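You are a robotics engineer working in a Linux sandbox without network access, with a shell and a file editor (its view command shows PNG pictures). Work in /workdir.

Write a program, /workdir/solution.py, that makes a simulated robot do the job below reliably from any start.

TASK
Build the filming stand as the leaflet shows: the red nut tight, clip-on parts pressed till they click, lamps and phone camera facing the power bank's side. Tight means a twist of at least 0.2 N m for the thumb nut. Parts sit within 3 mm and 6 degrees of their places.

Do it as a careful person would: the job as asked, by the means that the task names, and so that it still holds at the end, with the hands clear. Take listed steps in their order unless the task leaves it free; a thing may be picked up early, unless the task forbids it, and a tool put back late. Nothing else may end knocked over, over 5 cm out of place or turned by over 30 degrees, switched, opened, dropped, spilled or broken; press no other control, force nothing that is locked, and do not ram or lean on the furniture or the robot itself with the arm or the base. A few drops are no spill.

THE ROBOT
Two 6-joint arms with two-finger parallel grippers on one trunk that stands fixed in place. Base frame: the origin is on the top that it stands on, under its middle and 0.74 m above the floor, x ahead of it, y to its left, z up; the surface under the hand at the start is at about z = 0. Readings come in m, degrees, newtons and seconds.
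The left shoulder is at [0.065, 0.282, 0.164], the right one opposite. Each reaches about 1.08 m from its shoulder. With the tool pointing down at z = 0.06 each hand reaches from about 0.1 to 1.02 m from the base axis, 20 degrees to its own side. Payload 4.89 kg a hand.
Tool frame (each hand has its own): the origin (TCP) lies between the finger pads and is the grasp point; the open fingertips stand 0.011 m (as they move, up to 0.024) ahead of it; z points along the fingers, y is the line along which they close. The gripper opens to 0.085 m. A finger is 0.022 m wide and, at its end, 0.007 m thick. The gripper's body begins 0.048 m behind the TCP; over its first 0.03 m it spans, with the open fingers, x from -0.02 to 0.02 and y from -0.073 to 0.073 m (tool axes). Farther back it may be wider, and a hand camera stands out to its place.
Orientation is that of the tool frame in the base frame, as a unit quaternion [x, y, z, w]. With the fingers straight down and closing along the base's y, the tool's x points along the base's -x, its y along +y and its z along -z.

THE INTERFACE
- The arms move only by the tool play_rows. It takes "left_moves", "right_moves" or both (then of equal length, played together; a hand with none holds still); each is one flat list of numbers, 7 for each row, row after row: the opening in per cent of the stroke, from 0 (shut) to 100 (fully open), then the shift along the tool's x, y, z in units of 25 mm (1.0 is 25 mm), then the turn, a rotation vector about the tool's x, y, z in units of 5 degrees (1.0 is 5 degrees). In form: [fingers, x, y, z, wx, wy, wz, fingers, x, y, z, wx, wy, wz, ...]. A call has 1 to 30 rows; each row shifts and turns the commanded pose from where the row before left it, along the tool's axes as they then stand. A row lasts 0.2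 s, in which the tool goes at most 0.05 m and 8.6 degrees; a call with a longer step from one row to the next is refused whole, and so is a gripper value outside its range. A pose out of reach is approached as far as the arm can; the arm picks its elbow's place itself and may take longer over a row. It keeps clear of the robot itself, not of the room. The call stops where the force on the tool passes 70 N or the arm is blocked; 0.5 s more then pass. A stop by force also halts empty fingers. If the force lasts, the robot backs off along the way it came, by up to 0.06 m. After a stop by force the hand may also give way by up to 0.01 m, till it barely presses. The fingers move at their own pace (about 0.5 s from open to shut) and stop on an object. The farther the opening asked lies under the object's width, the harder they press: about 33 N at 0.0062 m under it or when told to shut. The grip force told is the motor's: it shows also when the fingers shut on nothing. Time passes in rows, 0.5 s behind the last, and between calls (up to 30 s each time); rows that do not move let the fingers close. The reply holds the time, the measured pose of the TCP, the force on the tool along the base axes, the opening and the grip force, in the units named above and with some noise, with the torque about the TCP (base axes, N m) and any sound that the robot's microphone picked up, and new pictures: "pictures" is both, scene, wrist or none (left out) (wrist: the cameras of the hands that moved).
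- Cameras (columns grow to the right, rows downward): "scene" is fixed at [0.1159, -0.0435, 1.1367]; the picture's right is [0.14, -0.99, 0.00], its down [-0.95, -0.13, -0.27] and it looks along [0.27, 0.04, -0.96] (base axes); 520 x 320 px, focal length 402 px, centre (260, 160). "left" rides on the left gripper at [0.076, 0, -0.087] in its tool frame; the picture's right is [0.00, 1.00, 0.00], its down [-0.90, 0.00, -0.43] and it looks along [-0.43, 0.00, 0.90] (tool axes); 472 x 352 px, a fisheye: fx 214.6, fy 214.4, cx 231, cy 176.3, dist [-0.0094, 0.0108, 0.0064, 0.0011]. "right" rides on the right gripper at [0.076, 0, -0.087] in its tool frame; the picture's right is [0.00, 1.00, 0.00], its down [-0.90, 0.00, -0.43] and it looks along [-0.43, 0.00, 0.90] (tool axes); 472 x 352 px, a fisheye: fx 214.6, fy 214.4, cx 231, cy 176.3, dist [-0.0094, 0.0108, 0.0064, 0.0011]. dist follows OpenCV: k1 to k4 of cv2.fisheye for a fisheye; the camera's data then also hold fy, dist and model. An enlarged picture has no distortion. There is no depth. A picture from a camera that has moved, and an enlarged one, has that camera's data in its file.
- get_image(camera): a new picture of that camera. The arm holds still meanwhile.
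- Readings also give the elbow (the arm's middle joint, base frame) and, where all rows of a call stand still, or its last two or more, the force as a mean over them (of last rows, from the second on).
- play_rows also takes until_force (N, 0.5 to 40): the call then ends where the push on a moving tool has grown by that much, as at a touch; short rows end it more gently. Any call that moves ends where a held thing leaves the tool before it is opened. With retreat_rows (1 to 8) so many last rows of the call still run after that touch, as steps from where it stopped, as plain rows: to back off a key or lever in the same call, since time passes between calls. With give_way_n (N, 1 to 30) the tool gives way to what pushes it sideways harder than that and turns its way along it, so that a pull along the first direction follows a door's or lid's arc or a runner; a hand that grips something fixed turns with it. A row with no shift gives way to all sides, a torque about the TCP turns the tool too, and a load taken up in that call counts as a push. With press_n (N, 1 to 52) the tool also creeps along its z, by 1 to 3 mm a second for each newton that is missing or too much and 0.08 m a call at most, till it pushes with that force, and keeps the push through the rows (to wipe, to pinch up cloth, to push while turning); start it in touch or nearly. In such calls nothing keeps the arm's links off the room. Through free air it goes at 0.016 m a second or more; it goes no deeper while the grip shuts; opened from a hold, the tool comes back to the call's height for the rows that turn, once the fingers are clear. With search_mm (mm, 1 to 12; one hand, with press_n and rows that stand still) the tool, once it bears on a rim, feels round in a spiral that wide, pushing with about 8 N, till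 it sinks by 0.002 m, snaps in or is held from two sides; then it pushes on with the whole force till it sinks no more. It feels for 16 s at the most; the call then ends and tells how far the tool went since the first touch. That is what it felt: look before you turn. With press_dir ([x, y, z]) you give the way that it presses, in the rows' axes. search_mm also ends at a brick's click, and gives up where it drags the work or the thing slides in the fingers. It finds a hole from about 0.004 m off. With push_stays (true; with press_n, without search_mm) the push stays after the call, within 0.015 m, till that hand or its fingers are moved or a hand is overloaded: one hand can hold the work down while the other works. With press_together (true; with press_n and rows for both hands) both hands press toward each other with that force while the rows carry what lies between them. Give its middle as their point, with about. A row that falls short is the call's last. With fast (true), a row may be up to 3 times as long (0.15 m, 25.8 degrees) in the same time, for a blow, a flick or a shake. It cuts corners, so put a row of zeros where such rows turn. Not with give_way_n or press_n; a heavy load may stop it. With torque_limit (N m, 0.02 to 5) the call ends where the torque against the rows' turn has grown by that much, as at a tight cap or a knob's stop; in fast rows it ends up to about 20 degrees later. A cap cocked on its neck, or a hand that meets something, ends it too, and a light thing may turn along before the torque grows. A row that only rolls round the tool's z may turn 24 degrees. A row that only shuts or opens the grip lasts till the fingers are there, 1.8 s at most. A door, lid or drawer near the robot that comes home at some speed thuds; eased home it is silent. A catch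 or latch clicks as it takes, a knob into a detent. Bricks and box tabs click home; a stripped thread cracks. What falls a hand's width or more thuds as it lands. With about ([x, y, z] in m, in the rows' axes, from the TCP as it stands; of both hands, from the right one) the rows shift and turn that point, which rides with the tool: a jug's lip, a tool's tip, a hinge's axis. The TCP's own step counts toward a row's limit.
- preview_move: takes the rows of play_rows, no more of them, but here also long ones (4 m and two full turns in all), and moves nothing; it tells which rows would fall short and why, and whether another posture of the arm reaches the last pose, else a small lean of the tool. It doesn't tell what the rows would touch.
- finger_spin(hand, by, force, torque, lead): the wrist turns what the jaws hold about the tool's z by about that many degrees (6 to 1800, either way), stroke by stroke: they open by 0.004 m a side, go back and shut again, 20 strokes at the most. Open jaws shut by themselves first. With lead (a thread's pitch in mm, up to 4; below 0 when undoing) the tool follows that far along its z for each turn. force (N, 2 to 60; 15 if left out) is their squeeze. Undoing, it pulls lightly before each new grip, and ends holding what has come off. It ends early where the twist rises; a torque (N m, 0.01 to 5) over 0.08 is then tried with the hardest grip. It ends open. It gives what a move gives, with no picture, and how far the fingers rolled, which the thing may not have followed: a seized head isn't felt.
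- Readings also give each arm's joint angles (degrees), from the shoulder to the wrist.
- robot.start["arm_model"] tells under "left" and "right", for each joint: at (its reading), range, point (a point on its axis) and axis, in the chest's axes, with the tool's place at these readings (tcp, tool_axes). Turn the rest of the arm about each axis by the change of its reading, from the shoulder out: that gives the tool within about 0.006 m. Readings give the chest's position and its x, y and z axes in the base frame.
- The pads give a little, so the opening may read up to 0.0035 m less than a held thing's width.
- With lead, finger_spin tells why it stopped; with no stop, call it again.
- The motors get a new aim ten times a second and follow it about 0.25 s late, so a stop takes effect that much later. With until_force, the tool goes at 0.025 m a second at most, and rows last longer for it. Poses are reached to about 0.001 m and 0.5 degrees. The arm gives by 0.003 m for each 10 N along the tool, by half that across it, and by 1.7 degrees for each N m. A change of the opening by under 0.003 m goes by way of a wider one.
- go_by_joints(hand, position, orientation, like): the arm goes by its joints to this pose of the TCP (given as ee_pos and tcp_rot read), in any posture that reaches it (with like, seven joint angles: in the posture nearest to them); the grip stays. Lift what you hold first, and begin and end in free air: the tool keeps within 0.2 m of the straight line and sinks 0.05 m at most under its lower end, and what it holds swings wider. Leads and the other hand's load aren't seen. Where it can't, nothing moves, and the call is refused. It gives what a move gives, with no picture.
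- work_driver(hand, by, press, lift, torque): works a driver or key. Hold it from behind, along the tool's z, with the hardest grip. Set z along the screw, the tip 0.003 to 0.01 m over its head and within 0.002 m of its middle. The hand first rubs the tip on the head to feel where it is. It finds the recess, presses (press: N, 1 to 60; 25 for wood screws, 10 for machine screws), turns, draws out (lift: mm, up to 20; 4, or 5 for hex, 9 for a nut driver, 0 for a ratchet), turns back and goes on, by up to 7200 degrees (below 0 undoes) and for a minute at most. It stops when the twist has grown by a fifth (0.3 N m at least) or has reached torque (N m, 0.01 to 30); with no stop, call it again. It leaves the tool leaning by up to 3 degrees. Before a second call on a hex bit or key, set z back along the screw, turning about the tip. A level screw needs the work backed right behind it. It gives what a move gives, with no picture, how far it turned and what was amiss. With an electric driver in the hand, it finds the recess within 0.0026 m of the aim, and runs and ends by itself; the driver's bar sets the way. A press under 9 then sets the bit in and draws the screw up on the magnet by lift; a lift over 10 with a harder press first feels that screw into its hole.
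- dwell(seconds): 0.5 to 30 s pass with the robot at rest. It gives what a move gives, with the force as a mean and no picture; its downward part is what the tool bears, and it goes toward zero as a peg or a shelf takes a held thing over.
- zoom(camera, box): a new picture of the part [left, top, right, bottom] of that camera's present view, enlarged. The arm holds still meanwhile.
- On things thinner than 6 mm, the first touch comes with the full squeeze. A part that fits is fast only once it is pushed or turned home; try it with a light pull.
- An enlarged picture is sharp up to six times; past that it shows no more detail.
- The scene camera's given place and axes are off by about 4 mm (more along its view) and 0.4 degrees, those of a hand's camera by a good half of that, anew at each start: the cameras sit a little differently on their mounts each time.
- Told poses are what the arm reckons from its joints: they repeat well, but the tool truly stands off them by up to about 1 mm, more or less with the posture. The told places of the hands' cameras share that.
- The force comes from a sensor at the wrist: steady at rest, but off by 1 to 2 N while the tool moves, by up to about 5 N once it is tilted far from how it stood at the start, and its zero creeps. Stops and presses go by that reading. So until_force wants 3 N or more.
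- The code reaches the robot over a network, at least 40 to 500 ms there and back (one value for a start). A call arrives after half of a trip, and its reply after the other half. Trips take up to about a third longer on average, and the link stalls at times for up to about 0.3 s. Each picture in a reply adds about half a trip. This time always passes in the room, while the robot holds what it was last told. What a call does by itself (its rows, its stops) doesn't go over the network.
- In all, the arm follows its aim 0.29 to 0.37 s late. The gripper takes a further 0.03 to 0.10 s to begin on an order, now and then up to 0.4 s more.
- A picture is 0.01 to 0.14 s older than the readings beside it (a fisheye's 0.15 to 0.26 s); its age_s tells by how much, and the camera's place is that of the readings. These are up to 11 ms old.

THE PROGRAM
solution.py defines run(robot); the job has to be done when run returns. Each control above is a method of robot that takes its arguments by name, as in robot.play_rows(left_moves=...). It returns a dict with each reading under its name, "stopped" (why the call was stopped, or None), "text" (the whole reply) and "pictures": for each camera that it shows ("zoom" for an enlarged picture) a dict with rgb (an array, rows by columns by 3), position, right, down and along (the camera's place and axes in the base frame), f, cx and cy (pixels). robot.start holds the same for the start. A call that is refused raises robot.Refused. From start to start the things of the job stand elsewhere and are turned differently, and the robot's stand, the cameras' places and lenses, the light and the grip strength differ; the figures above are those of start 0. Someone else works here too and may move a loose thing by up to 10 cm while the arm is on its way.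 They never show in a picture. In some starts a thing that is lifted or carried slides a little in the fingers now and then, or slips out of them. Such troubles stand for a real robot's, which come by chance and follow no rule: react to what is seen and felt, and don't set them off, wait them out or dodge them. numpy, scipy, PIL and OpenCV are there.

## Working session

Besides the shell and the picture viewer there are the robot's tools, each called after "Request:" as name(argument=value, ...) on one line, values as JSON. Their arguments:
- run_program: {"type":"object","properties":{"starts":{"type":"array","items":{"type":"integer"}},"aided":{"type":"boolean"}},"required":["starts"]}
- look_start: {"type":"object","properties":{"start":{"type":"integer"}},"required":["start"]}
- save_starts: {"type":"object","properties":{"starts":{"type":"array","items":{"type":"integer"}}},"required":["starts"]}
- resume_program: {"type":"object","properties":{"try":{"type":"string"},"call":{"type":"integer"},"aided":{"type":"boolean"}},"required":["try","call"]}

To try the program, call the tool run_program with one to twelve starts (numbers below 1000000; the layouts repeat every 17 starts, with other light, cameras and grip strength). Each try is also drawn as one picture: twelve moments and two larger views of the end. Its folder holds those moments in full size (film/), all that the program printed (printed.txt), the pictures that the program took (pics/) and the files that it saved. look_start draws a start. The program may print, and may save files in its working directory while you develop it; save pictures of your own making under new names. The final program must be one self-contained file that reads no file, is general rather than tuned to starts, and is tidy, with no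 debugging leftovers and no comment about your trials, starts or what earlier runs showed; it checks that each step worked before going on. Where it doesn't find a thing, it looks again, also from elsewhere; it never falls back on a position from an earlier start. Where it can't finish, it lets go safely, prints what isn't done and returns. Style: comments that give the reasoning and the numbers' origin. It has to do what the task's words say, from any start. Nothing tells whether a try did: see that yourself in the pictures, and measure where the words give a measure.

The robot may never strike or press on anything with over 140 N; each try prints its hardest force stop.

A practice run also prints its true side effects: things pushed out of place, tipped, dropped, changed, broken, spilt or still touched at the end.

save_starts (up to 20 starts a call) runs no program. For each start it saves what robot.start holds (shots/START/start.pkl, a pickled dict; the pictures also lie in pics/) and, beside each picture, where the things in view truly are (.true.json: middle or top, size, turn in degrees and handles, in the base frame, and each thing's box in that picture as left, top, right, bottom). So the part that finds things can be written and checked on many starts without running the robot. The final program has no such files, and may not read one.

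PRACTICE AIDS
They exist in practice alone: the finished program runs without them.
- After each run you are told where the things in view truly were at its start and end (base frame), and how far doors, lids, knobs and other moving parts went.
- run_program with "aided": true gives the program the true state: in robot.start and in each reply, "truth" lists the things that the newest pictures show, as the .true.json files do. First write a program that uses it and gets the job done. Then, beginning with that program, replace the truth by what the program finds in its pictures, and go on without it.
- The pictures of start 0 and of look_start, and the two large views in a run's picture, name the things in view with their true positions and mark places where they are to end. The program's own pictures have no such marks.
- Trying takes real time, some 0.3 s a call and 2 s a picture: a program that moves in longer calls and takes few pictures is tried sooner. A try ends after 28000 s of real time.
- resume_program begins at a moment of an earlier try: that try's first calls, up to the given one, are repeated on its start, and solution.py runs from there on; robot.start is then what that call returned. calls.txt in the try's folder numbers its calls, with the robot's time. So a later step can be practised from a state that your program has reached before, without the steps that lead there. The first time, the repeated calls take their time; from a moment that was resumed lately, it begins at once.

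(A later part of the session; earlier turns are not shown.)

```bash
cd /workdir; cat dev/p7_eyes.py dev/p8_find.py dev/p9_scout.py
```

```text
# ----------------------------------------------------------------------------
# Taking pictures
# ----------------------------------------------------------------------------

class Eyes:
    """The two hand cameras. mounts holds each one's true pose in its told frame."""

    def __init__(self, room):
        self.room, self.robot = room, room.robot
        self.lenses = self.robot.start["pictures"]
        self.mounts = {hand: np.eye(4) for hand in HANDS}
        self.in_tool = {hand: inv(arm.T) @ camera_pose(self.lenses[hand]) for hand, arm in room.arms.items()}

    def screens(self):
        """The robot's own parts, as shapes that may hide something."""
        screens = list(POST)
        for arm in self.room.arms.values():
            screens.append((gripper(round(min(arm.opening, STROKE) / MM))[0], arm.T))
            screens.append((Shape([disc(0, 0, 76, 0, 25, "dark")]), flat(*arm.linkage.base[:2])))
            _, ends, radii = arm.linkage.forward(arm.q)
            for (a, b), radius in zip(ends, radii / MM + 4):
                z = unit(b - a)
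                turn = unit(np.cross((0, 0, 1), z) + (1e-9, 0, 0)) * np.arccos(np.clip(z[2], -1, 1))
                length = np.linalg.norm(b - a) / MM
                # The last link ends at the gripper; its end must not swallow the hand's camera.
                beyond = 0 if np.linalg.norm(b - arm.T[:3, 3]) < 0.16 else radius
                screens.append((Shape([disc(0, 0, radius, -0.5 * radius, length + beyond, "dark")]), pose(a, turn)))
        return screens

    def take(self, camera, window):
        picture = self.robot.zoom(camera=camera, box=[int(round(v)) for v in window])["pictures"]["zoom"]
        # The told places of tool and camera drift apart by up to 1 mm with the posture.
        # What counts is where things are from the tool, so the camera's is taken from that.
        tool = apply(camera_pose(picture), inv(self.in_tool[camera])[:3, 3])
        told = moved(camera_pose(picture), self.room.arms[camera].T[:3, 3] - tool)
        return View(picture, told @ self.mounts[camera], self.screens())

    def raw_pixels(self, camera, points):
        """Where points lie in a camera's whole picture; the fisheyes are
        equidistant to within 1 per cent, which is enough to frame a part."""
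        lens = self.lenses[camera]
        local = apply(inv(self.room.arms[camera].T @ self.in_tool[camera]), points)
        angle = np.arctan2(np.hypot(local[:, :1], local[:, 1:2]), local[:, 2:])
        return unit(local[:, :2]) * angle * lens["f"] + (lens["cx"], lens["cy"])

    def close_up(self, camera, points, border=6):
        """An enlarged picture that frames the points."""
        size = np.array(self.lenses[camera]["rgb"].shape[1::-1])
        pixels = self.raw_pixels(camera, np.asarray(points))
        low, high = np.clip(pixels.min(0) - border, 0, size), np.clip(pixels.max(0) + border, 0, size)
        # Past six times there is no more detail; past 50 degrees a flat picture is too stretched.
        half = np.clip((high - low) / 2, size.min() / 10, 130)
        middle = np.clip((low + high) / 2, half, size - half)
        return self.take(camera, [*(middle - half), *(middle + half)])

    def calibrate(self, arm):
        """Find the camera's true place, some 2 mm off the told one, by the pale strip that
        it sees on the side of each open fingertip."""
        y = arm.opening / MM / 2
        strips = Shape([box(10.9, 11, *sorted((way * (y + 1.87), way * (y + 6.92))), -26.9, 7.1, "pale", 0)
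                        for way in (-1, 1)], spacing=1.0)
        views = [self.close_up(arm.hand, apply(arm.T, [low, high]), 22) for low, high in zip(strips.lo, strips.hi)]
        for view in views:
            view.screens = []
        fit = Fit(strips, arm.T, views, freedoms(arm.T, x=0.008, y=0.006, z=0.01, rx=0.01, ry=0.01, rz=0.01))
        if fit.score < 0.7:
            raise Trouble(f"the {arm.hand} camera doesn't show its fingertips")
        seen = inv(views[0].T) @ fit.T
        self.mounts[arm.hand] = self.mounts[arm.hand] @ inv(views[0].T) @ arm.T @ inv(seen)


# ----------------------------------------------------------------------------
# Finding a thing whose place is not known
# ----------------------------------------------------------------------------

CELL = 0.0025
TABLE = (0.0, -0.58, 0.72, 0.58)  # the part of the table that is searched: x and y, from and to


def tint_maps(tint, views, others, area, levels):
    """Maps of the area at these heights: the share of the views that see the
    tint there. Only where a thing of that tint really is do all views agree."""
    size = tuple(int((area[k + 2] - area[k]) / CELL) for k in (0, 1))
    sums = np.zeros((len(levels), size[1], size[0], 2), np.float32)
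    for view in views:
        valid = view.open_table(others)
        layers = cv2.GaussianBlur(np.dstack([view.tints[tint] / np.float32(255) * valid, valid]),
                                  (0, 0), 0.4 * CELL * view.f / view.eye[2])
        lens = np.array([[view.f, 0, view.centre[0]], [0, view.f, view.centre[1]], [0, 0, 1]])
        for total, z in zip(sums, levels):
            plane = np.array([[CELL, 0, area[0]], [0, CELL, area[1]], [0, 0, z], [0, 0, 1]])
            total += cv2.warpPerspective(layers, lens @ inv(view.T)[:3] @ plane, size,
                                         flags=cv2.INTER_LINEAR | cv2.WARP_INVERSE_MAP)
    return (sums[..., 0] / (sums[..., 1] + 0.25)) ** 2


def sightings(shape, rest, views, others, area, yaws, count):
    """The poses (rest, turned by one of the yaws and shifted) at which the shape
    is best filled by its main tint while a band round it is free of it."""
    tint = shape.tints[0]
    body = Shape([s for s in shape.solids if s["tint"] == tint])
    heights = apply(rest, body.skin(0.02))[:, 2]
    levels = np.linspace(heights.min() + 0.003, heights.max() - 0.002, 2 + int(np.ptp(heights) / 0.018))
    maps = tint_maps(tint, views, others, area, levels)
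    middle = apply(rest, body.centre) * (1, 1, 0)
    half = int((body.reach + 0.016) / CELL)
    across = np.stack(np.meshgrid(*[np.arange(-half, half + 1) * CELL] * 2), -1).reshape(-1, 2)
    local = apply(inv(rest), np.vstack([np.column_stack([across + middle[:2], np.full(len(across), z)]) for z in levels]))
    depth = body.distance(local)
    # The mark of bare metal spreads beyond it; of print, only the paper round it counts.
    gap = 0.008 if tint == "metal" else 0.004
    inside, band = depth < 0.5 * CELL, (depth > gap) & (depth < gap + 0.008)
    if tint == "ink":
        band &= abs(local[:, 2]) < 0.003
    kernels = (inside / inside.sum() - band / band.sum()).astype(np.float32).reshape(len(levels), 2 * half + 1, -1)
    best, turned = np.zeros(maps.shape[1:]), np.zeros(maps.shape[1:])
    # The step moves the shape's far end by 6 mm.
    for yaw in np.arange(*yaws, 0.006 / body.reach):
        spin = cv2.getRotationMatrix2D((half, half), -yaw / DEG, 1)
        score = sum(cv2.filter2D(m, -1, cv2.warpAffine(k, spin, k.shape), borderType=cv2.BORDER_CONSTANT)
                    for m, k in zip(maps, kernels))
        turned[score > best] = yaw
        best = np.maximum(best, score)
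    found = []
    while len(found) < count and best.max() > max([0.05] + [0.5 * s for s, _ in found]):
        row, column = np.unravel_index(best.argmax(), best.shape)
        place = flat(area[0] + column * CELL, area[1] + row * CELL, 0, turned[row, column])
        found.append((best[row, column], place @ pose(-middle) @ rest))
        cv2.circle(best, (int(column), int(row)), 8, 0, -1)
    return found


def likeness(shape, T, views, others=()):
    """0 to 1: how well the pictures show each of the shape's tints where it should be."""
    skin, shares = shape.skin(0.004), {}
    points = apply(T, skin)
    for view in views:
        pixels = view.project(points)
        seen = view.inside(pixels)
        seen[seen] = ~view.blocked(points[seen], others)
        if seen.any():
            eye = apply(inv(T), view.eye)
            depth, solid = shape.first_hit(eye, skin[seen], 0.0)
            # Points near the outline are left out: a ray must pass through 1.5 mm of the thing.
            solid_enough = np.isfinite(depth) & np.isfinite(shape.first_hit(eye, skin[seen], 0.7 * MM)[0])
            for tint in set(shape.tints[solid[solid_enough]]):
                at = pixels[seen][solid_enough & (shape.tints[solid] == tint)]
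                shares.setdefault(tint, []).extend(sample(view.tints[tint], at) / 255)
    weights = [min(len(values), 20) for values in shares.values()]
    return np.average([np.mean(values) for values in shares.values()], weights=weights) if shares else 0.0


def settle(thing, T, views, others, span):
    """The fit of a thing that stands or lies near the pose T."""
    shape = thing.shape
    axes = flat(*apply(T, shape.centre), yaw_of(T))
    spans = dict(x=span, y=span)
    if not (shape.round.all() and abs(T[2, 2]) > 0.9):
        spans["rz"] = min(span / shape.reach, 15 * DEG)
    if thing.kind != "bar":
        return Fit(shape, T, views, freedoms(axes, **spans, z=0.0004), others, searched=len(spans))
    # The bar may lie askew, half on its rest.
    slant = dict(z=0.004, rx=8 * DEG, ry=2 * DEG)
    for first, then in ((spans, slant), (slant, spans), (spans, slant)):
        fit = Fit(shape, T, views, freedoms(axes, **first, **then), others)
        T = fit.T
    return fit


def locate(thing, views, others, area=TABLE):
    """The likeliest pose of the thing in these pictures, and its merit (0 to 1)."""
    shape, tint = thing.shape, thing.shape.tints[0]
    alike = [(s, T) for s, T in others if s.tints[0] in (tint, "ink")]
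    yaws, turns = (0, np.pi), (0, np.pi)
    if thing.kind == "leaflet":  # it stands at the back and faces the robot
        area, yaws, turns = (0.45, *area[1:]), (-130 * DEG, -50 * DEG), (0,)
    elif shape.round.all():
        yaws, turns = (0, 1e-6), (0,)
    elif thing.kind == "column":
        yaws, turns = (0, 1e-6), np.arange(0, 90, 15) * DEG
    rests = RESTS.get(thing.kind, [np.eye(4)])
    best = (0.0, None)
    for score, T in sightings(shape, rests[0], views, alike, area, yaws, 4):
        near = [v for v in views if v.inside(v.project(apply(T, shape.centre)), -shape.reach * v.f / v.eye[2])]
        for turn, rest in itertools.product(turns, rests):
            start = turned(T @ inv(rests[0]) @ rest, turn, shape.centre)
            fit = settle(thing, start, near, others, 0.007)
            merit = fit.score * likeness(shape, fit.T, near, others) * min(1.0, score / 0.3)
            best = max(best, (merit, fit.T), key=lambda pair: pair[0])
    return best


# ----------------------------------------------------------------------------
# Looking for things and measuring them
# ----------------------------------------------------------------------------

FOUND = 0.24  # the merit from which a find counts: true ones get 0.3 to 0.8, look-alikes under 0.2
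SHARP = 0.4   # the same for the support of a fit in a close-up
# Large things first, since what they hide and what they explain helps with the small ones
SEARCH_ORDER = ("leaflet", "foot", "bar", "block", "bar rest", "left lamp", "right lamp", "cradle", "microphone",
                "power bank", "nut", "windshield", "phone", "blue filter", "orange filter", "column")
# Six patches that cover the table, each small enough for one undistorted picture
TILES = [np.array([(x + a * 0.18, y + b * 0.2, 0.03) for a in (-1, 0, 1) for b in (-1, 0, 1)])
         for x in (0.19, 0.53) for y in (-0.37, 0, 0.37)]


class Scout:
    """Keeps the room's things where the hand cameras show them."""

    def __init__(self, room):
        self.room, self.eyes = room, Eyes(room)

    @staticmethod
    def lookout(at):
        """A tool pose there whose camera faces the middle of the table."""
        return tool_down(at, 0, np.arctan2(0.38 - at[0], 0.55) - 10 * DEG)

    def overview(self):
        """Pictures of the table: by each hand of its own side, and by both of the whole."""
        room, views = self.room, []
        homes = {arm: self.lookout(room.pose_by_base(arm, arm.q[0], 0.42, 0.44, 0)[:3, 3]) for arm in room.arms.values()}
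        for arm, home in homes.items():
            arm.go([raised(arm.T, max(0, 0.40 - arm.T[2, 3])), home])
            room.least_swing[arm] = min(room.least_swing[arm], arm.q[0] - 2 * DEG)
        for arm in homes:
            views += [self.eyes.close_up(arm.hand, tile, 0) for tile in TILES if tile[4, 1] * arm.linkage.base[1] >= 0]
        for arm, spot in zip(homes, ((0.28, 0.04, 0.42), (0.49, -0.02, 0.44))):
            if self.visit(arm, self.lookout(spot)):
                views += [self.eyes.close_up(arm.hand, tile, 0) for tile in TILES]
                self.visit(arm, homes[arm])
        return views

    def survey(self):
        room = self.room
        for arm in room.arms.values():
            self.eyes.calibrate(arm)
        views = self.overview()
        for name in SEARCH_ORDER:
            self.spot(room.things[name], views)
        for name in ("column", "foot", *STEPS):
            if room.things[name].missing:
                self.find(room.things[name])
            room.least_swing = {}

    def visit(self, arm, T):
        """Go to a place to look from, if there is a clear way."""
        if self.room.gap(arm, self.room.posture(arm, T), self.room.standing()) < TRAVEL_GAP:
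            return False
        try:
            self.room.travel(arm, T)
        except NoWay:
            return False
        return True

    def spot(self, thing, views, area=TABLE):
        merit, T = locate(thing, views, self.room.around(thing), area)
        if merit >= FOUND:
            self.room.shift(thing, T)
        return merit >= FOUND

    def circle(self, centre):
        """Pictures of the table within 17 cm of a point, from up to three sides."""
        patch = np.array([(centre[0] + a, centre[1] + b, 0.03) for a in (-0.17, 0, 0.17) for b in (-0.17, 0, 0.17)])
        arms = sorted(self.room.arms.values(), key=lambda arm: (arm.load is not None, -centre[1] * arm.linkage.base[1]))
        views = []
        for side in (0, 120, -120):
            for arm, height, turn in itertools.product(arms, (0.27, 0.34), (0, 40, -40)):
                if self.visit(arm, flat(*centre, 0, (side + turn) * DEG) @ tool_down((-0.055, 0, height), 0, 15 * DEG)):
                    views.append(self.eyes.close_up(arm.hand, patch, 0))
                    break
        return views

    def find(self, thing):
        """Look for a missing thing: about its last place first, then all over the table."""
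        centres = [tile[4, :2] for tile in TILES]
        if thing.T is not None:
            centres.sort(key=lambda centre: np.linalg.norm(centre - thing.centre[:2]))
            centres.insert(0, thing.centre[:2])
        for centre in centres:
            views = self.circle(centre)
            if views and self.spot(thing, views, (*np.maximum(centre - 0.24, TABLE[:2]), *np.minimum(centre + 0.24, TABLE[2:]))):
                return
        raise Lost(f"the {thing.name} is nowhere to be seen")

    def look(self, arm, thing, focus):
        """Close-ups of a thing about a point of it: of a large one a wide and a narrow one."""
        distance = np.linalg.norm(thing.points - focus, axis=1)
        reaches = (0.13, 0.035) if thing.shape.reach > 0.09 else (0.13,)
        return [self.eyes.close_up(arm.hand, thing.points[distance < reach]) for reach in reaches]

    def fit(self, thing, views, axes=None, searched=3, **spans):
        """Fit a thing to pictures, within these spans of its noted pose: along and
        about the given axes, or else the level ones that lie along the thing."""
        axes = pose(thing.centre, (0, 0, yaw_of(thing.T)) if axes is None else turn_of(axes))
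        if thing.shape.round.all() and abs(axes[:3, 2] @ thing.T[:3, 2]) > 0.9:
            searched -= "rz" in list(spans)[:searched]
            spans.pop("rz", None)
        return Fit(thing.shape, thing.T, views, freedoms(axes, **spans), self.room.around(thing), searched)

    def confirm(self, arm, thing, focus=None):
        """Set a standing thing's pose right by a close look; False if it isn't there."""
        spans = dict(x=0.006, y=0.006, rz=min(0.006 / thing.shape.reach, 12 * DEG), z=0.0005)
        if thing.kind == "bar":  # it may lie askew on its rest, and has some play on the column
            spans.update(rz=4 * DEG, z=0.002, rx=3 * DEG, ry=1 * DEG)
        fit = self.fit(thing, self.look(arm, thing, thing.centre if focus is None else focus), **spans)
        if fit.support >= SHARP:
            self.room.shift(thing, fit.T)
        return fit.support >= SHARP

    def look_in_hand(self, arm):
        """Note how the held part sits; False if it can't be made out.

        One picture tells distance badly (1 to 2 mm), so the hold that follows from
        the grip stays unless the part has slid and another fits clearly better."""
        thing, views = arm.load, self.look(arm, arm.load, arm.load.centre)
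        kept = self.fit(thing, views, arm.T, x=0.6 * MM, y=0.4 * MM, z=0.2 * MM, ry=0.2 * DEG)
        free = self.fit(thing, views, arm.T, 4, x=0.008, z=0.008, ry=12 * DEG, y=0.6 * MM, rx=0.5 * DEG, rz=0.5 * DEG)
        best = free if free.score > kept.score + 0.12 else kept
        if best.support >= SHARP:
            arm.hold, thing.T = inv(arm.T) @ best.T, best.T
        return best.support >= SHARP
```

```bash
cd /workdir; cat dev/q1_plan.py dev/q2_build.py
```

```text
# ----------------------------------------------------------------------------
# Choosing a hand and a grip
# ----------------------------------------------------------------------------

# For each part, the best first: the direction of the closing line (0: along the part's y),
# the width there and the place (x, y, the fingers' lowest height) of the grip, in mm. The
# heights leave 2 mm or more over the rim, rail or walls that stand round the mounted part.
GRIPS = {
    "power bank": [(0, 44, (0, 0, 9))],
    "column": [(0, 36, (0, 0, 98)), (0, 20, (0, 0, 60))],
    "bar": [(0, 56, (0, 0, 1.5)), (0, 56, (0, 0, 3)), (0, 56, (0, 0, 4.5))],
    "nut": [(0, 27, (0, 0, 4.5))],
    "microphone": [(0, 16, (0, 0, 42))],
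    "cradle": [(0, 20, (0, 0, 14))],
    "lamp": [(90, 54, (0, 0, 38)), (0, 26, (0, 0, 44))],
    "windshield": [(0, 32, (0, 0, 8))],
    "blue filter": [(0, 3, (0, 0, 53))],
    "orange filter": [(0, 3, (0, 0, 53))],
    "phone": [(0, 8, (0, 0, 36))],
}
# In how many turns about its z a part is the same; the round ones are tried every 30 degrees.
TURNS = {"power bank": 2, "column": 4, "nut": 12, "microphone": 12, "cradle": 2, "windshield": 12,
         "blue filter": 2, "orange filter": 2}
STAND_OFF = 0.07  # this far behind the grip, the hand's camera looks straight at the part
LIFT = 0.03       # takes a part out of the block's 18 mm deep slots


def opened(width):
    """The opening for a part of this width: 6 mm a side to spare, many times a close look's
    error; half of that at the bar, which may lie askew with one edge on the table."""
    return width + (0.006 if width > 0.055 else 0.012)


class Grip:
    """A way to hold a part: G is the tool's pose in the part's frame."""

    def __init__(self, heading, width, place, tilt, cost):
        self.width, self.tilt, self.cost = width * MM, tilt, cost
        # The grip's place is 8 mm up the pads; tilted, their 11 mm wide corner hangs lowest.
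        middle = (np.array(place) + (0, 0, 8 * np.cos(tilt) + 11 * abs(np.sin(tilt)))) * MM
        self.G = tool_down(middle, heading * DEG, tilt) @ pose((0, 0, 8 * MM - fingertip(self.width)))


@functools.cache
def grips(kind):
    """All grips at which nothing but the pads touches the part, the plainest first."""
    flips = (0,) if kind in TURNS else (0, 180)
    tried = [Grip(heading + flip, width, place, tilt * DEG, rank + abs(tilt) / 15)
             for rank, (heading, width, place) in enumerate(GRIPS[kind])
             for flip in flips for tilt in range(-90, 91, 15)]
    free = [g for g in tried if shape_gap(SHAPES[kind], inv(g.G), gripper(round(g.width / MM) + 3)[1]) > MM]
    return sorted(free, key=lambda g: g.cost)


def likenesses(thing, T):
    """The poses in which a thing looks and fits as it does at T."""
    count = TURNS.get(thing.kind, 1)
    return [T @ flat(0, 0, 0, 2 * np.pi * k / count) for k in range(count)]


def backed(T, by):
    return T @ pose((0, 0, -by))


def access(room, arm, thing, T, G, width, lift):
    """The least gap round the hand when it comes to the thing at T (or leaves it) along
    the fingers, and when it lifts it (or lowers it) by so much. G is the tool's pose on it."""
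    at, others = T @ G, room.standing(thing)
    least = 0.01
    stages = [(backed(at, d), opened(width), others + [(thing.shape, T)]) for d in (0, STAND_OFF, 0.015, 0.04)]
    stages += [(raised(at, h), width, others) for h in (0, lift, lift / 2)]
    for tool, opening, things in stages:
        least = min(least, room.gap(arm, Posture(arm, tool, opening), things))
        if least < 0.8 * MM:
            return -1.0
    # From there the part has to get away, straight up or back along the fingers.
    ways = [[move(raised(at, lift), d) for d in (0.03, 0.06)] for move in (raised, backed)]
    free = any(all(room.gap(arm, Posture(arm, tool, width, thing, inv(G)), others) > 0.002 for tool in way) for way in ways)
    return least if free else -1.0


def berths(room, arm, thing, T, G, width, lift):
    """Those of the poses like T at which the hand has access to the thing, as (effort, pose, joints).
    Room round the fingers counts most, then a posture well within the joints' ranges."""
    found = []
    for S in likenesses(thing, T):
        gap = access(room, arm, thing, S, G, width, lift)
        if gap > 0:
            q = arm.linkage.joints(S @ G)
            found.append((abs(q[5]) / 2 + 1.5 * abs(q[0]) - gap / MM, S, q))
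    return found


def roomy(room, arm, tool, width):
    """Whether the other arm can keep clear of a grip with the tool at this pose."""
    return room.has_room(arm, [Posture(arm, backed(tool, d), opened(width)) for d in (0, STAND_OFF)])


def plans(room, thing, source, goal, lift, most=np.inf):
    """Ways to take a thing from one pose to another in one grip that costs no more than
    the most, the best first: (arm, grip, its pose at the source, at the goal)."""
    for _, group in itertools.groupby([g for g in grips(thing.kind) if g.cost <= most], key=lambda g: g.cost):
        found = []
        for grip, arm in itertools.product(group, room.arms.values()):
            starts = berths(room, arm, thing, source, grip.G, grip.width, LIFT)
            ends = berths(room, arm, thing, goal, grip.G, grip.width, lift) if starts else []
            found += [(a + b + np.abs(qa - qb).max(), arm, grip, A, B)
                      for (a, A, qa), (b, B, qb) in itertools.product(starts, ends)]
        for _, arm, grip, A, B in sorted(found, key=lambda plan: plan[0])[:12]:
            if roomy(room, arm, A @ grip.G, grip.width) and roomy(room, arm, B @ grip.G, grip.width):
                yield arm, grip, A, B


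def free_spots(room, thing, keep_clear):
    """Upright poses on the open table for a thing, the roomiest first. keep_clear
    holds points that will be taken later."""
    points = np.vstack([keep_clear] + [t.points for t in room.things.values() if not t.missing and t is not thing])
    points = points[::3] * (1, 1, 0) + (0, 0, 0.002)
    found = []
    for x, y in itertools.product(np.arange(0.24, 0.57, 0.04), np.arange(-0.44, 0.45, 0.04)):
        for yaw in np.arange(0, 360 / TURNS.get(thing.kind, 1), 45):
            T = flat(x, y, 0, yaw * DEG)
            found.append((shape_gap(thing.shape, T, points, within=0.09) - 0.03 * np.hypot(x - 0.42, y), T))
    return [T for merit, T in sorted(found, key=lambda pair: -pair[0]) if merit > 0.01]


# ----------------------------------------------------------------------------
# Building the stand
# ----------------------------------------------------------------------------

# The leaflet's steps in order: the part, its host, its place on that (mm), how deep the
# two engage (mm), and whether it clips on. Bank and column are one step; the column would
# be in the hand's way.
STEPS = {
    "power bank": ("foot", (0, -36, 16), 7, False),
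    "column": ("foot", (0, 30, 16), 24, True),
    "bar": ("column", (0, -14, 110), 18, False),
    "nut": ("bar", (0, 14, 8), 10, False),
    "cradle": ("bar", (0, -17, 8), 10, True),
    "microphone": ("bar", (60, 15, 8), 12, True),
    "left lamp": ("bar", (-122, 2, 8), 10, True),
    "right lamp": ("bar", (122, 2, 8), 10, True),
    "windshield": ("microphone", (0, 0, 45), 30, False),
    "blue filter": ("left lamp", (0, -15.1, 16.5), 50, False),
    "orange filter": ("right lamp", (0, -15.1, 16.5), 50, False),
    "phone": ("cradle", (0, 0, 15), 16, False),
}
ABOVE = 0.025    # a part is brought this far over its seat's rim for the last look
PITCH = 0.00125  # the stud's thread is M8; six turns take the nut down by 7.6 mm
TIGHT = 0.25     # N m: a quarter more than asked, and just under what the pads can hold
TRIES = 8


class Builder:
    def __init__(self, robot):
        self.robot, self.room = robot, Room(robot)
        self.scout, self.things = Scout(self.room), self.room.things

    def seat(self, thing):
        """Where a part belongs; its host need not be in place yet."""
        host = self.things[STEPS[thing.name][0]]
        return (host.T if host.host or host.name == "foot" else self.seat(host)) @ pose(np.array(STEPS[thing.name][1]) * MM)

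    def clicks(self):
        """How many catches are shut, by what was heard: each snaps shut and pops open."""
        sounds = sum((arm.sounds for arm in self.room.arms.values()), [])
        return sounds.count("snap") - sounds.count("pop")

    # ---- Taking a part and putting it down

    def direct(self, thing, source, most=np.inf):
        """Plans from a pose to the part's seat. The wrist can only spin a nut that it holds upright."""
        lift = STEPS[thing.name][2] * MM + ABOVE
        return plans(self.room, thing, source, self.seat(thing), lift, 0 if thing.kind == "nut" else most)

    def spots(self, thing):
        bar = self.things["bar"]
        return free_spots(self.room, thing, apply(self.seat(bar), bar.skin))

    def take(self, thing, direct=True):
        """Pick a part up with a grip that serves at its seat or else on the open table."""
        staged = (plan for spot in self.spots(thing)[:12:4] for plan in plans(self.room, thing, thing.T, spot, LIFT))
        for arm, grip, A, B in itertools.chain(itertools.islice(self.direct(thing, thing.T), 6 * direct),
                                               itertools.islice(staged, 6)):
            thing.T = A
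            arm.set_fingers(opened(grip.width))
            self.room.make_way(arm, [backed(S @ grip.G, d) for S in (A, B) for d in (0, STAND_OFF)], 2 * ARM_GAP)
            try:
                self.room.travel(arm, backed(A @ grip.G, STAND_OFF), then=[A @ grip.G])
            except NoWay:
                continue
            self.grasp(arm, thing, grip)
            return arm
        raise NoWay(f"no hand can get at the {thing.name}")

    def grasp(self, arm, thing, grip):
        """Look at the part from close by, grip it and lift it off its place."""
        thing.missing = not self.scout.confirm(arm, thing)
        if thing.missing:
            raise Trouble(f"the {thing.name} is no longer where it was")
        if access(self.room, arm, thing, thing.T, grip.G, grip.width, LIFT) < 0:
            raise Trouble(f"the {thing.name} stands otherwise than was planned for")
        at = thing.T @ grip.G
        arm.home_in(backed(at, 0.04), (0, 0, 0), 0.6 * MM)
        if arm.follow([arm.aim @ inv(arm.T) @ at], until_force=5) and apart(arm.T, at)[0] > 1.5 * MM:
            arm.go([backed(arm.T, STAND_OFF)])
            thing.missing = True
            raise Trouble(f"the fingers met something on the way to the {thing.name}")
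        arm.set_fingers(0)
        arm.come_to_rest()
        width = arm.opening
        if abs(width - grip.width) > min(0.002, grip.width / 2):
            self.let_go(arm, grip.width)
            thing.missing = True
            raise Trouble(f"the fingers closed to {width / MM:.0f} mm at the {thing.name}")
        # The pads have centred the part and squared it up.
        off = apply(inv(arm.T), at[:3, 3]) * (1, 0, 1)
        arm.load, arm.hold, arm.width = thing, pose(off) @ inv(grip.G), width
        arm.go([raised(arm.aim, LIFT)], step=0.005)

    @staticmethod
    def let_go(arm, width):
        arm.load = None
        arm.set_fingers(opened(width))
        arm.go([backed(arm.aim, STAND_OFF)], step=0.015)

    def reachable(self, arm, goal, lift):
        """The poses like the goal to which the hand can bring its load, the easiest first."""
        found = berths(self.room, arm, arm.load, goal, inv(arm.hold), arm.width, lift)
        found.sort(key=lambda berth: berth[0] + np.abs(berth[2] - arm.q).max())
        return [S for _, S, _ in found if roomy(self.room, arm, S @ inv(arm.hold), arm.width)]

    def put_down(self, arm):
        """Stand the held part on the open table, if possible where a plain grip leads on to its seat."""
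        thing, spots = arm.load, self.spots(arm.load)[:60:3]
        handy = (spot for spot in spots if any(True for _ in self.direct(thing, spot, 1)))
        for spot in itertools.chain(handy, spots):
            for S in self.reachable(arm, spot, LIFT)[:1]:
                try:
                    self.room.travel(arm, raised(S @ inv(arm.hold), LIFT), then=[S @ inv(arm.hold)])
                except NoWay:
                    continue
                self.scout.look_in_hand(arm)
                arm.go([raised(S @ inv(arm.hold), 0.01)], step=0.01)
                arm.push(0.02, 3.5)
                self.let_go(arm, arm.width)
                thing.T = flat(*thing.T[:2, 3], 0, yaw_of(thing.T))
                return
        raise NoWay(f"there is no room to put the {thing.name} down")

    # ---- Mounting a part

    def vantages(self, arm, over):
        """Poses beside the one over the seat from which the camera sees the seat past
        the held part, and from which the hand can slide across."""
        room, thing, things = self.room, arm.load, self.room.standing()
        host, _, depth, _ = STEPS[thing.name]
        seat = apply(self.seat(thing), [(0, 0, depth * MM * k) for k in (0.5, 1)])
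        across = unit(over[:3, 1] * (1, 1, 0))
        away = unit(np.cross(across, (0, 0, 1)))
        for back, side in ((25, 0), (0, 40), (0, -40), (45, 0), (25, 55), (25, -55), (0, 20), (0, -20), (0, 0)):
            T = moved(over, (back * away + side * across) * MM)
            in_view = [(thing.shape, T @ arm.hold), (gripper(round(arm.width / MM))[0], T)] + room.standing(self.things[host])
            eye = apply(T, self.scout.eyes.in_tool[arm.hand][:3, 3])
            if (abs(side) + back < 25 or not hidden(eye, seat, in_view, 0.002).any()) and all(
                    room.gap(arm, room.posture(arm, between(T, over, s)), things) > 0.003 for s in (0, 0.5)):
                yield T

    def offer(self, arm, turn):
        """Bring the held part just over its seat, by a close look at both.
        Returns the tool's pose at which the part is home."""
        thing = arm.load
        host, depth = self.things[STEPS[thing.name][0]], STEPS[thing.name][2] * MM

        def home():
            return self.seat(thing) @ turn @ inv(arm.hold)

        looks = 0
        for T in itertools.islice(self.vantages(arm, raised(home(), depth + ABOVE)), 4):
            try:
                self.room.travel(arm, T, then=[raised(home(), depth), home()])
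            except NoWay:
                continue
            looks += 1
            if self.scout.look_in_hand(arm) and self.scout.confirm(arm, host, self.seat(thing)[:3, 3]):
                arm.go([raised(home(), depth + ABOVE)], step=0.01, settle=1)
                arm.home_in(raised(home(), depth + 0.004), arm.hold[:3, 3], 0.3 * MM)
                return home()
        if not looks:
            raise NoWay(f"there is no clear way to the place of the {thing.name}")
        self.things["foot"].missing = True
        raise Trouble(f"the {thing.name} and its place can't be made out")

    def insert(self, arm, home):
        """Lower the part into its seat, and press it till it clicks if it clips on."""
        thing, clicks = arm.load, self.clicks()
        _, _, depth, clips = STEPS[thing.name]
        # The nut sinks by 2.4 mm onto the stud's tip, and from there goes down by turning.
        near = depth - 1.2 if thing.kind == "nut" else 2
        for felt, force in ((False, 3.5), (False, 6), (False, 9), (False, 13), (True, 6), (False, 13)):
            if felt:
                arm.feel_in()
            arm.push(arm.T[2, 3] - home[2, 3] + 0.007, force)
            short = (arm.T[2, 3] - home[2, 3]) / MM
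            if short < near and (self.clicks() > clicks or not clips):
                return
        arm.go([raised(arm.T, (depth - short) * MM + ABOVE)], step=0.005)
        raise Trouble(f"the {thing.name} stopped {short:.0f} mm short of its seat")

    def screw_down(self, arm, home):
        """Run the nut down in strokes of the wrist and tighten it."""
        arm.load, start, turns = None, arm.T[:3, 3], 0.0
        # Opened by more than 2.5 mm a side, the fingers' corners would catch the cradle's rail.
        opening = 0.032

        def leeway():
            return np.array(arm.reply[arm.hand + " joints allow a turn about the tool's z of"]) * DEG

        def grip_anew(back):
            # The commanded pose drifts by about 1 mm a stroke; the nut's place follows from the turns.
            arm.set_fingers(opening)
            arm.roll(back, 23 * DEG)
            place = (*start[:2], max(start[2] - turns * PITCH, home[2, 3]))
            arm.follow([moved(arm.aim, place - arm.T[:3, 3])], settle=1)
            arm.set_fingers(0)

        while True:
            stroke = leeway().max() - 10 * DEG
            if arm.roll(stroke, 14 * DEG, PITCH, torque_limit=0.08):
                break
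            turns += stroke / (2 * np.pi)
            if turns > 12:
                break
            grip_anew(leeway().min() + 10 * DEG)
        if leeway().max() < 70 * DEG:
            grip_anew(-80 * DEG)
        twist = 0
        for _ in range(30):
            arm.roll(2 * DEG, 2 * DEG)
            twist = max(twist, arm.twist)
            if twist > TIGHT:
                break
        # The twist turns the column by its play of 2 degrees and out of its catch in the foot.
        arm.roll(-2.5 * DEG, 2.5 * DEG)
        arm.push(0.006, 7)
        arm.set_fingers(opening)
        if twist < 0.21:
            raise Trouble(f"the nut took a twist of {twist:.2f} N m only")

    def install(self, arm):
        """Mount the held part; False if it can't be done with this grip."""
        thing = arm.load
        host, _, depth, _ = STEPS[thing.name]
        if thing.kind == "nut" and (np.hypot(*arm.hold[:2, 3]) > MM or arm.hold[2, 2] > -np.cos(5 * DEG)):
            return False
        for S in self.reachable(arm, self.seat(thing), depth * MM + ABOVE)[:3]:
            try:
                home = self.offer(arm, inv(self.seat(thing)) @ S)
                break
            except NoWay:
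                continue
        else:
            return False
        self.insert(arm, home)
        if thing.kind == "nut":
            self.room.make_way(arm, [home @ flat(0, 0, 0, a) for a in np.arange(0, 360, 30) * DEG])
            self.screw_down(arm, home)
        self.let_go(arm, arm.width)
        thing.T, thing.host = self.seat(thing), self.things[host]
        return True

    def persist(self, thing, action):
        """Try an action on a part till it returns True, looking anew for what went missing."""
        for _ in range(TRIES):
            try:
                for other in (self.things["foot"], thing):
                    if other.missing:
                        self.scout.find(other)
                if action(next((arm for arm in self.room.arms.values() if arm.load), None)):
                    return
            except Lost:
                raise
            except Trouble as trouble:
                print(f"Trying again: {trouble}.")
        raise Trouble(f"{TRIES} tries at the {thing.name} failed")

    def mount(self, thing):
        def action(holder):
            arm = holder or self.take(thing)
            return self.install(arm) or self.put_down(arm)

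        self.persist(thing, action)

    def move_aside(self, thing):
        self.persist(thing, lambda holder: self.put_down(holder or self.take(thing, direct=False)) or True)

    def hemmed_in(self):
        """The loose parts that the stand, once it has grown, would leave no fair grip on."""
        loose = [self.things[name] for name in STEPS if not self.things[name].host]
        places, seats, found = [t.T for t in loose], [self.seat(t) for t in loose], []
        for thing, seat in zip(loose, seats):
            near = shape_gap(thing.shape, thing.T, self.things["bar"].points * (1, 1, 0), within=0.15) < 0.15
            if near and self.things["bar"] in loose[:loose.index(thing)] and not any(True for _ in self.direct(thing, thing.T, 2)):
                found.append(thing)
            thing.T = seat
        for thing, place in zip(loose, places):
            thing.T = place
        return found

    def build(self):
        self.scout.survey()
        for name in STEPS:
            if name == "bar":
                for thing in self.hemmed_in():
                    self.move_aside(thing)
            if not self.things[name].host:
                self.mount(self.things[name])
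```

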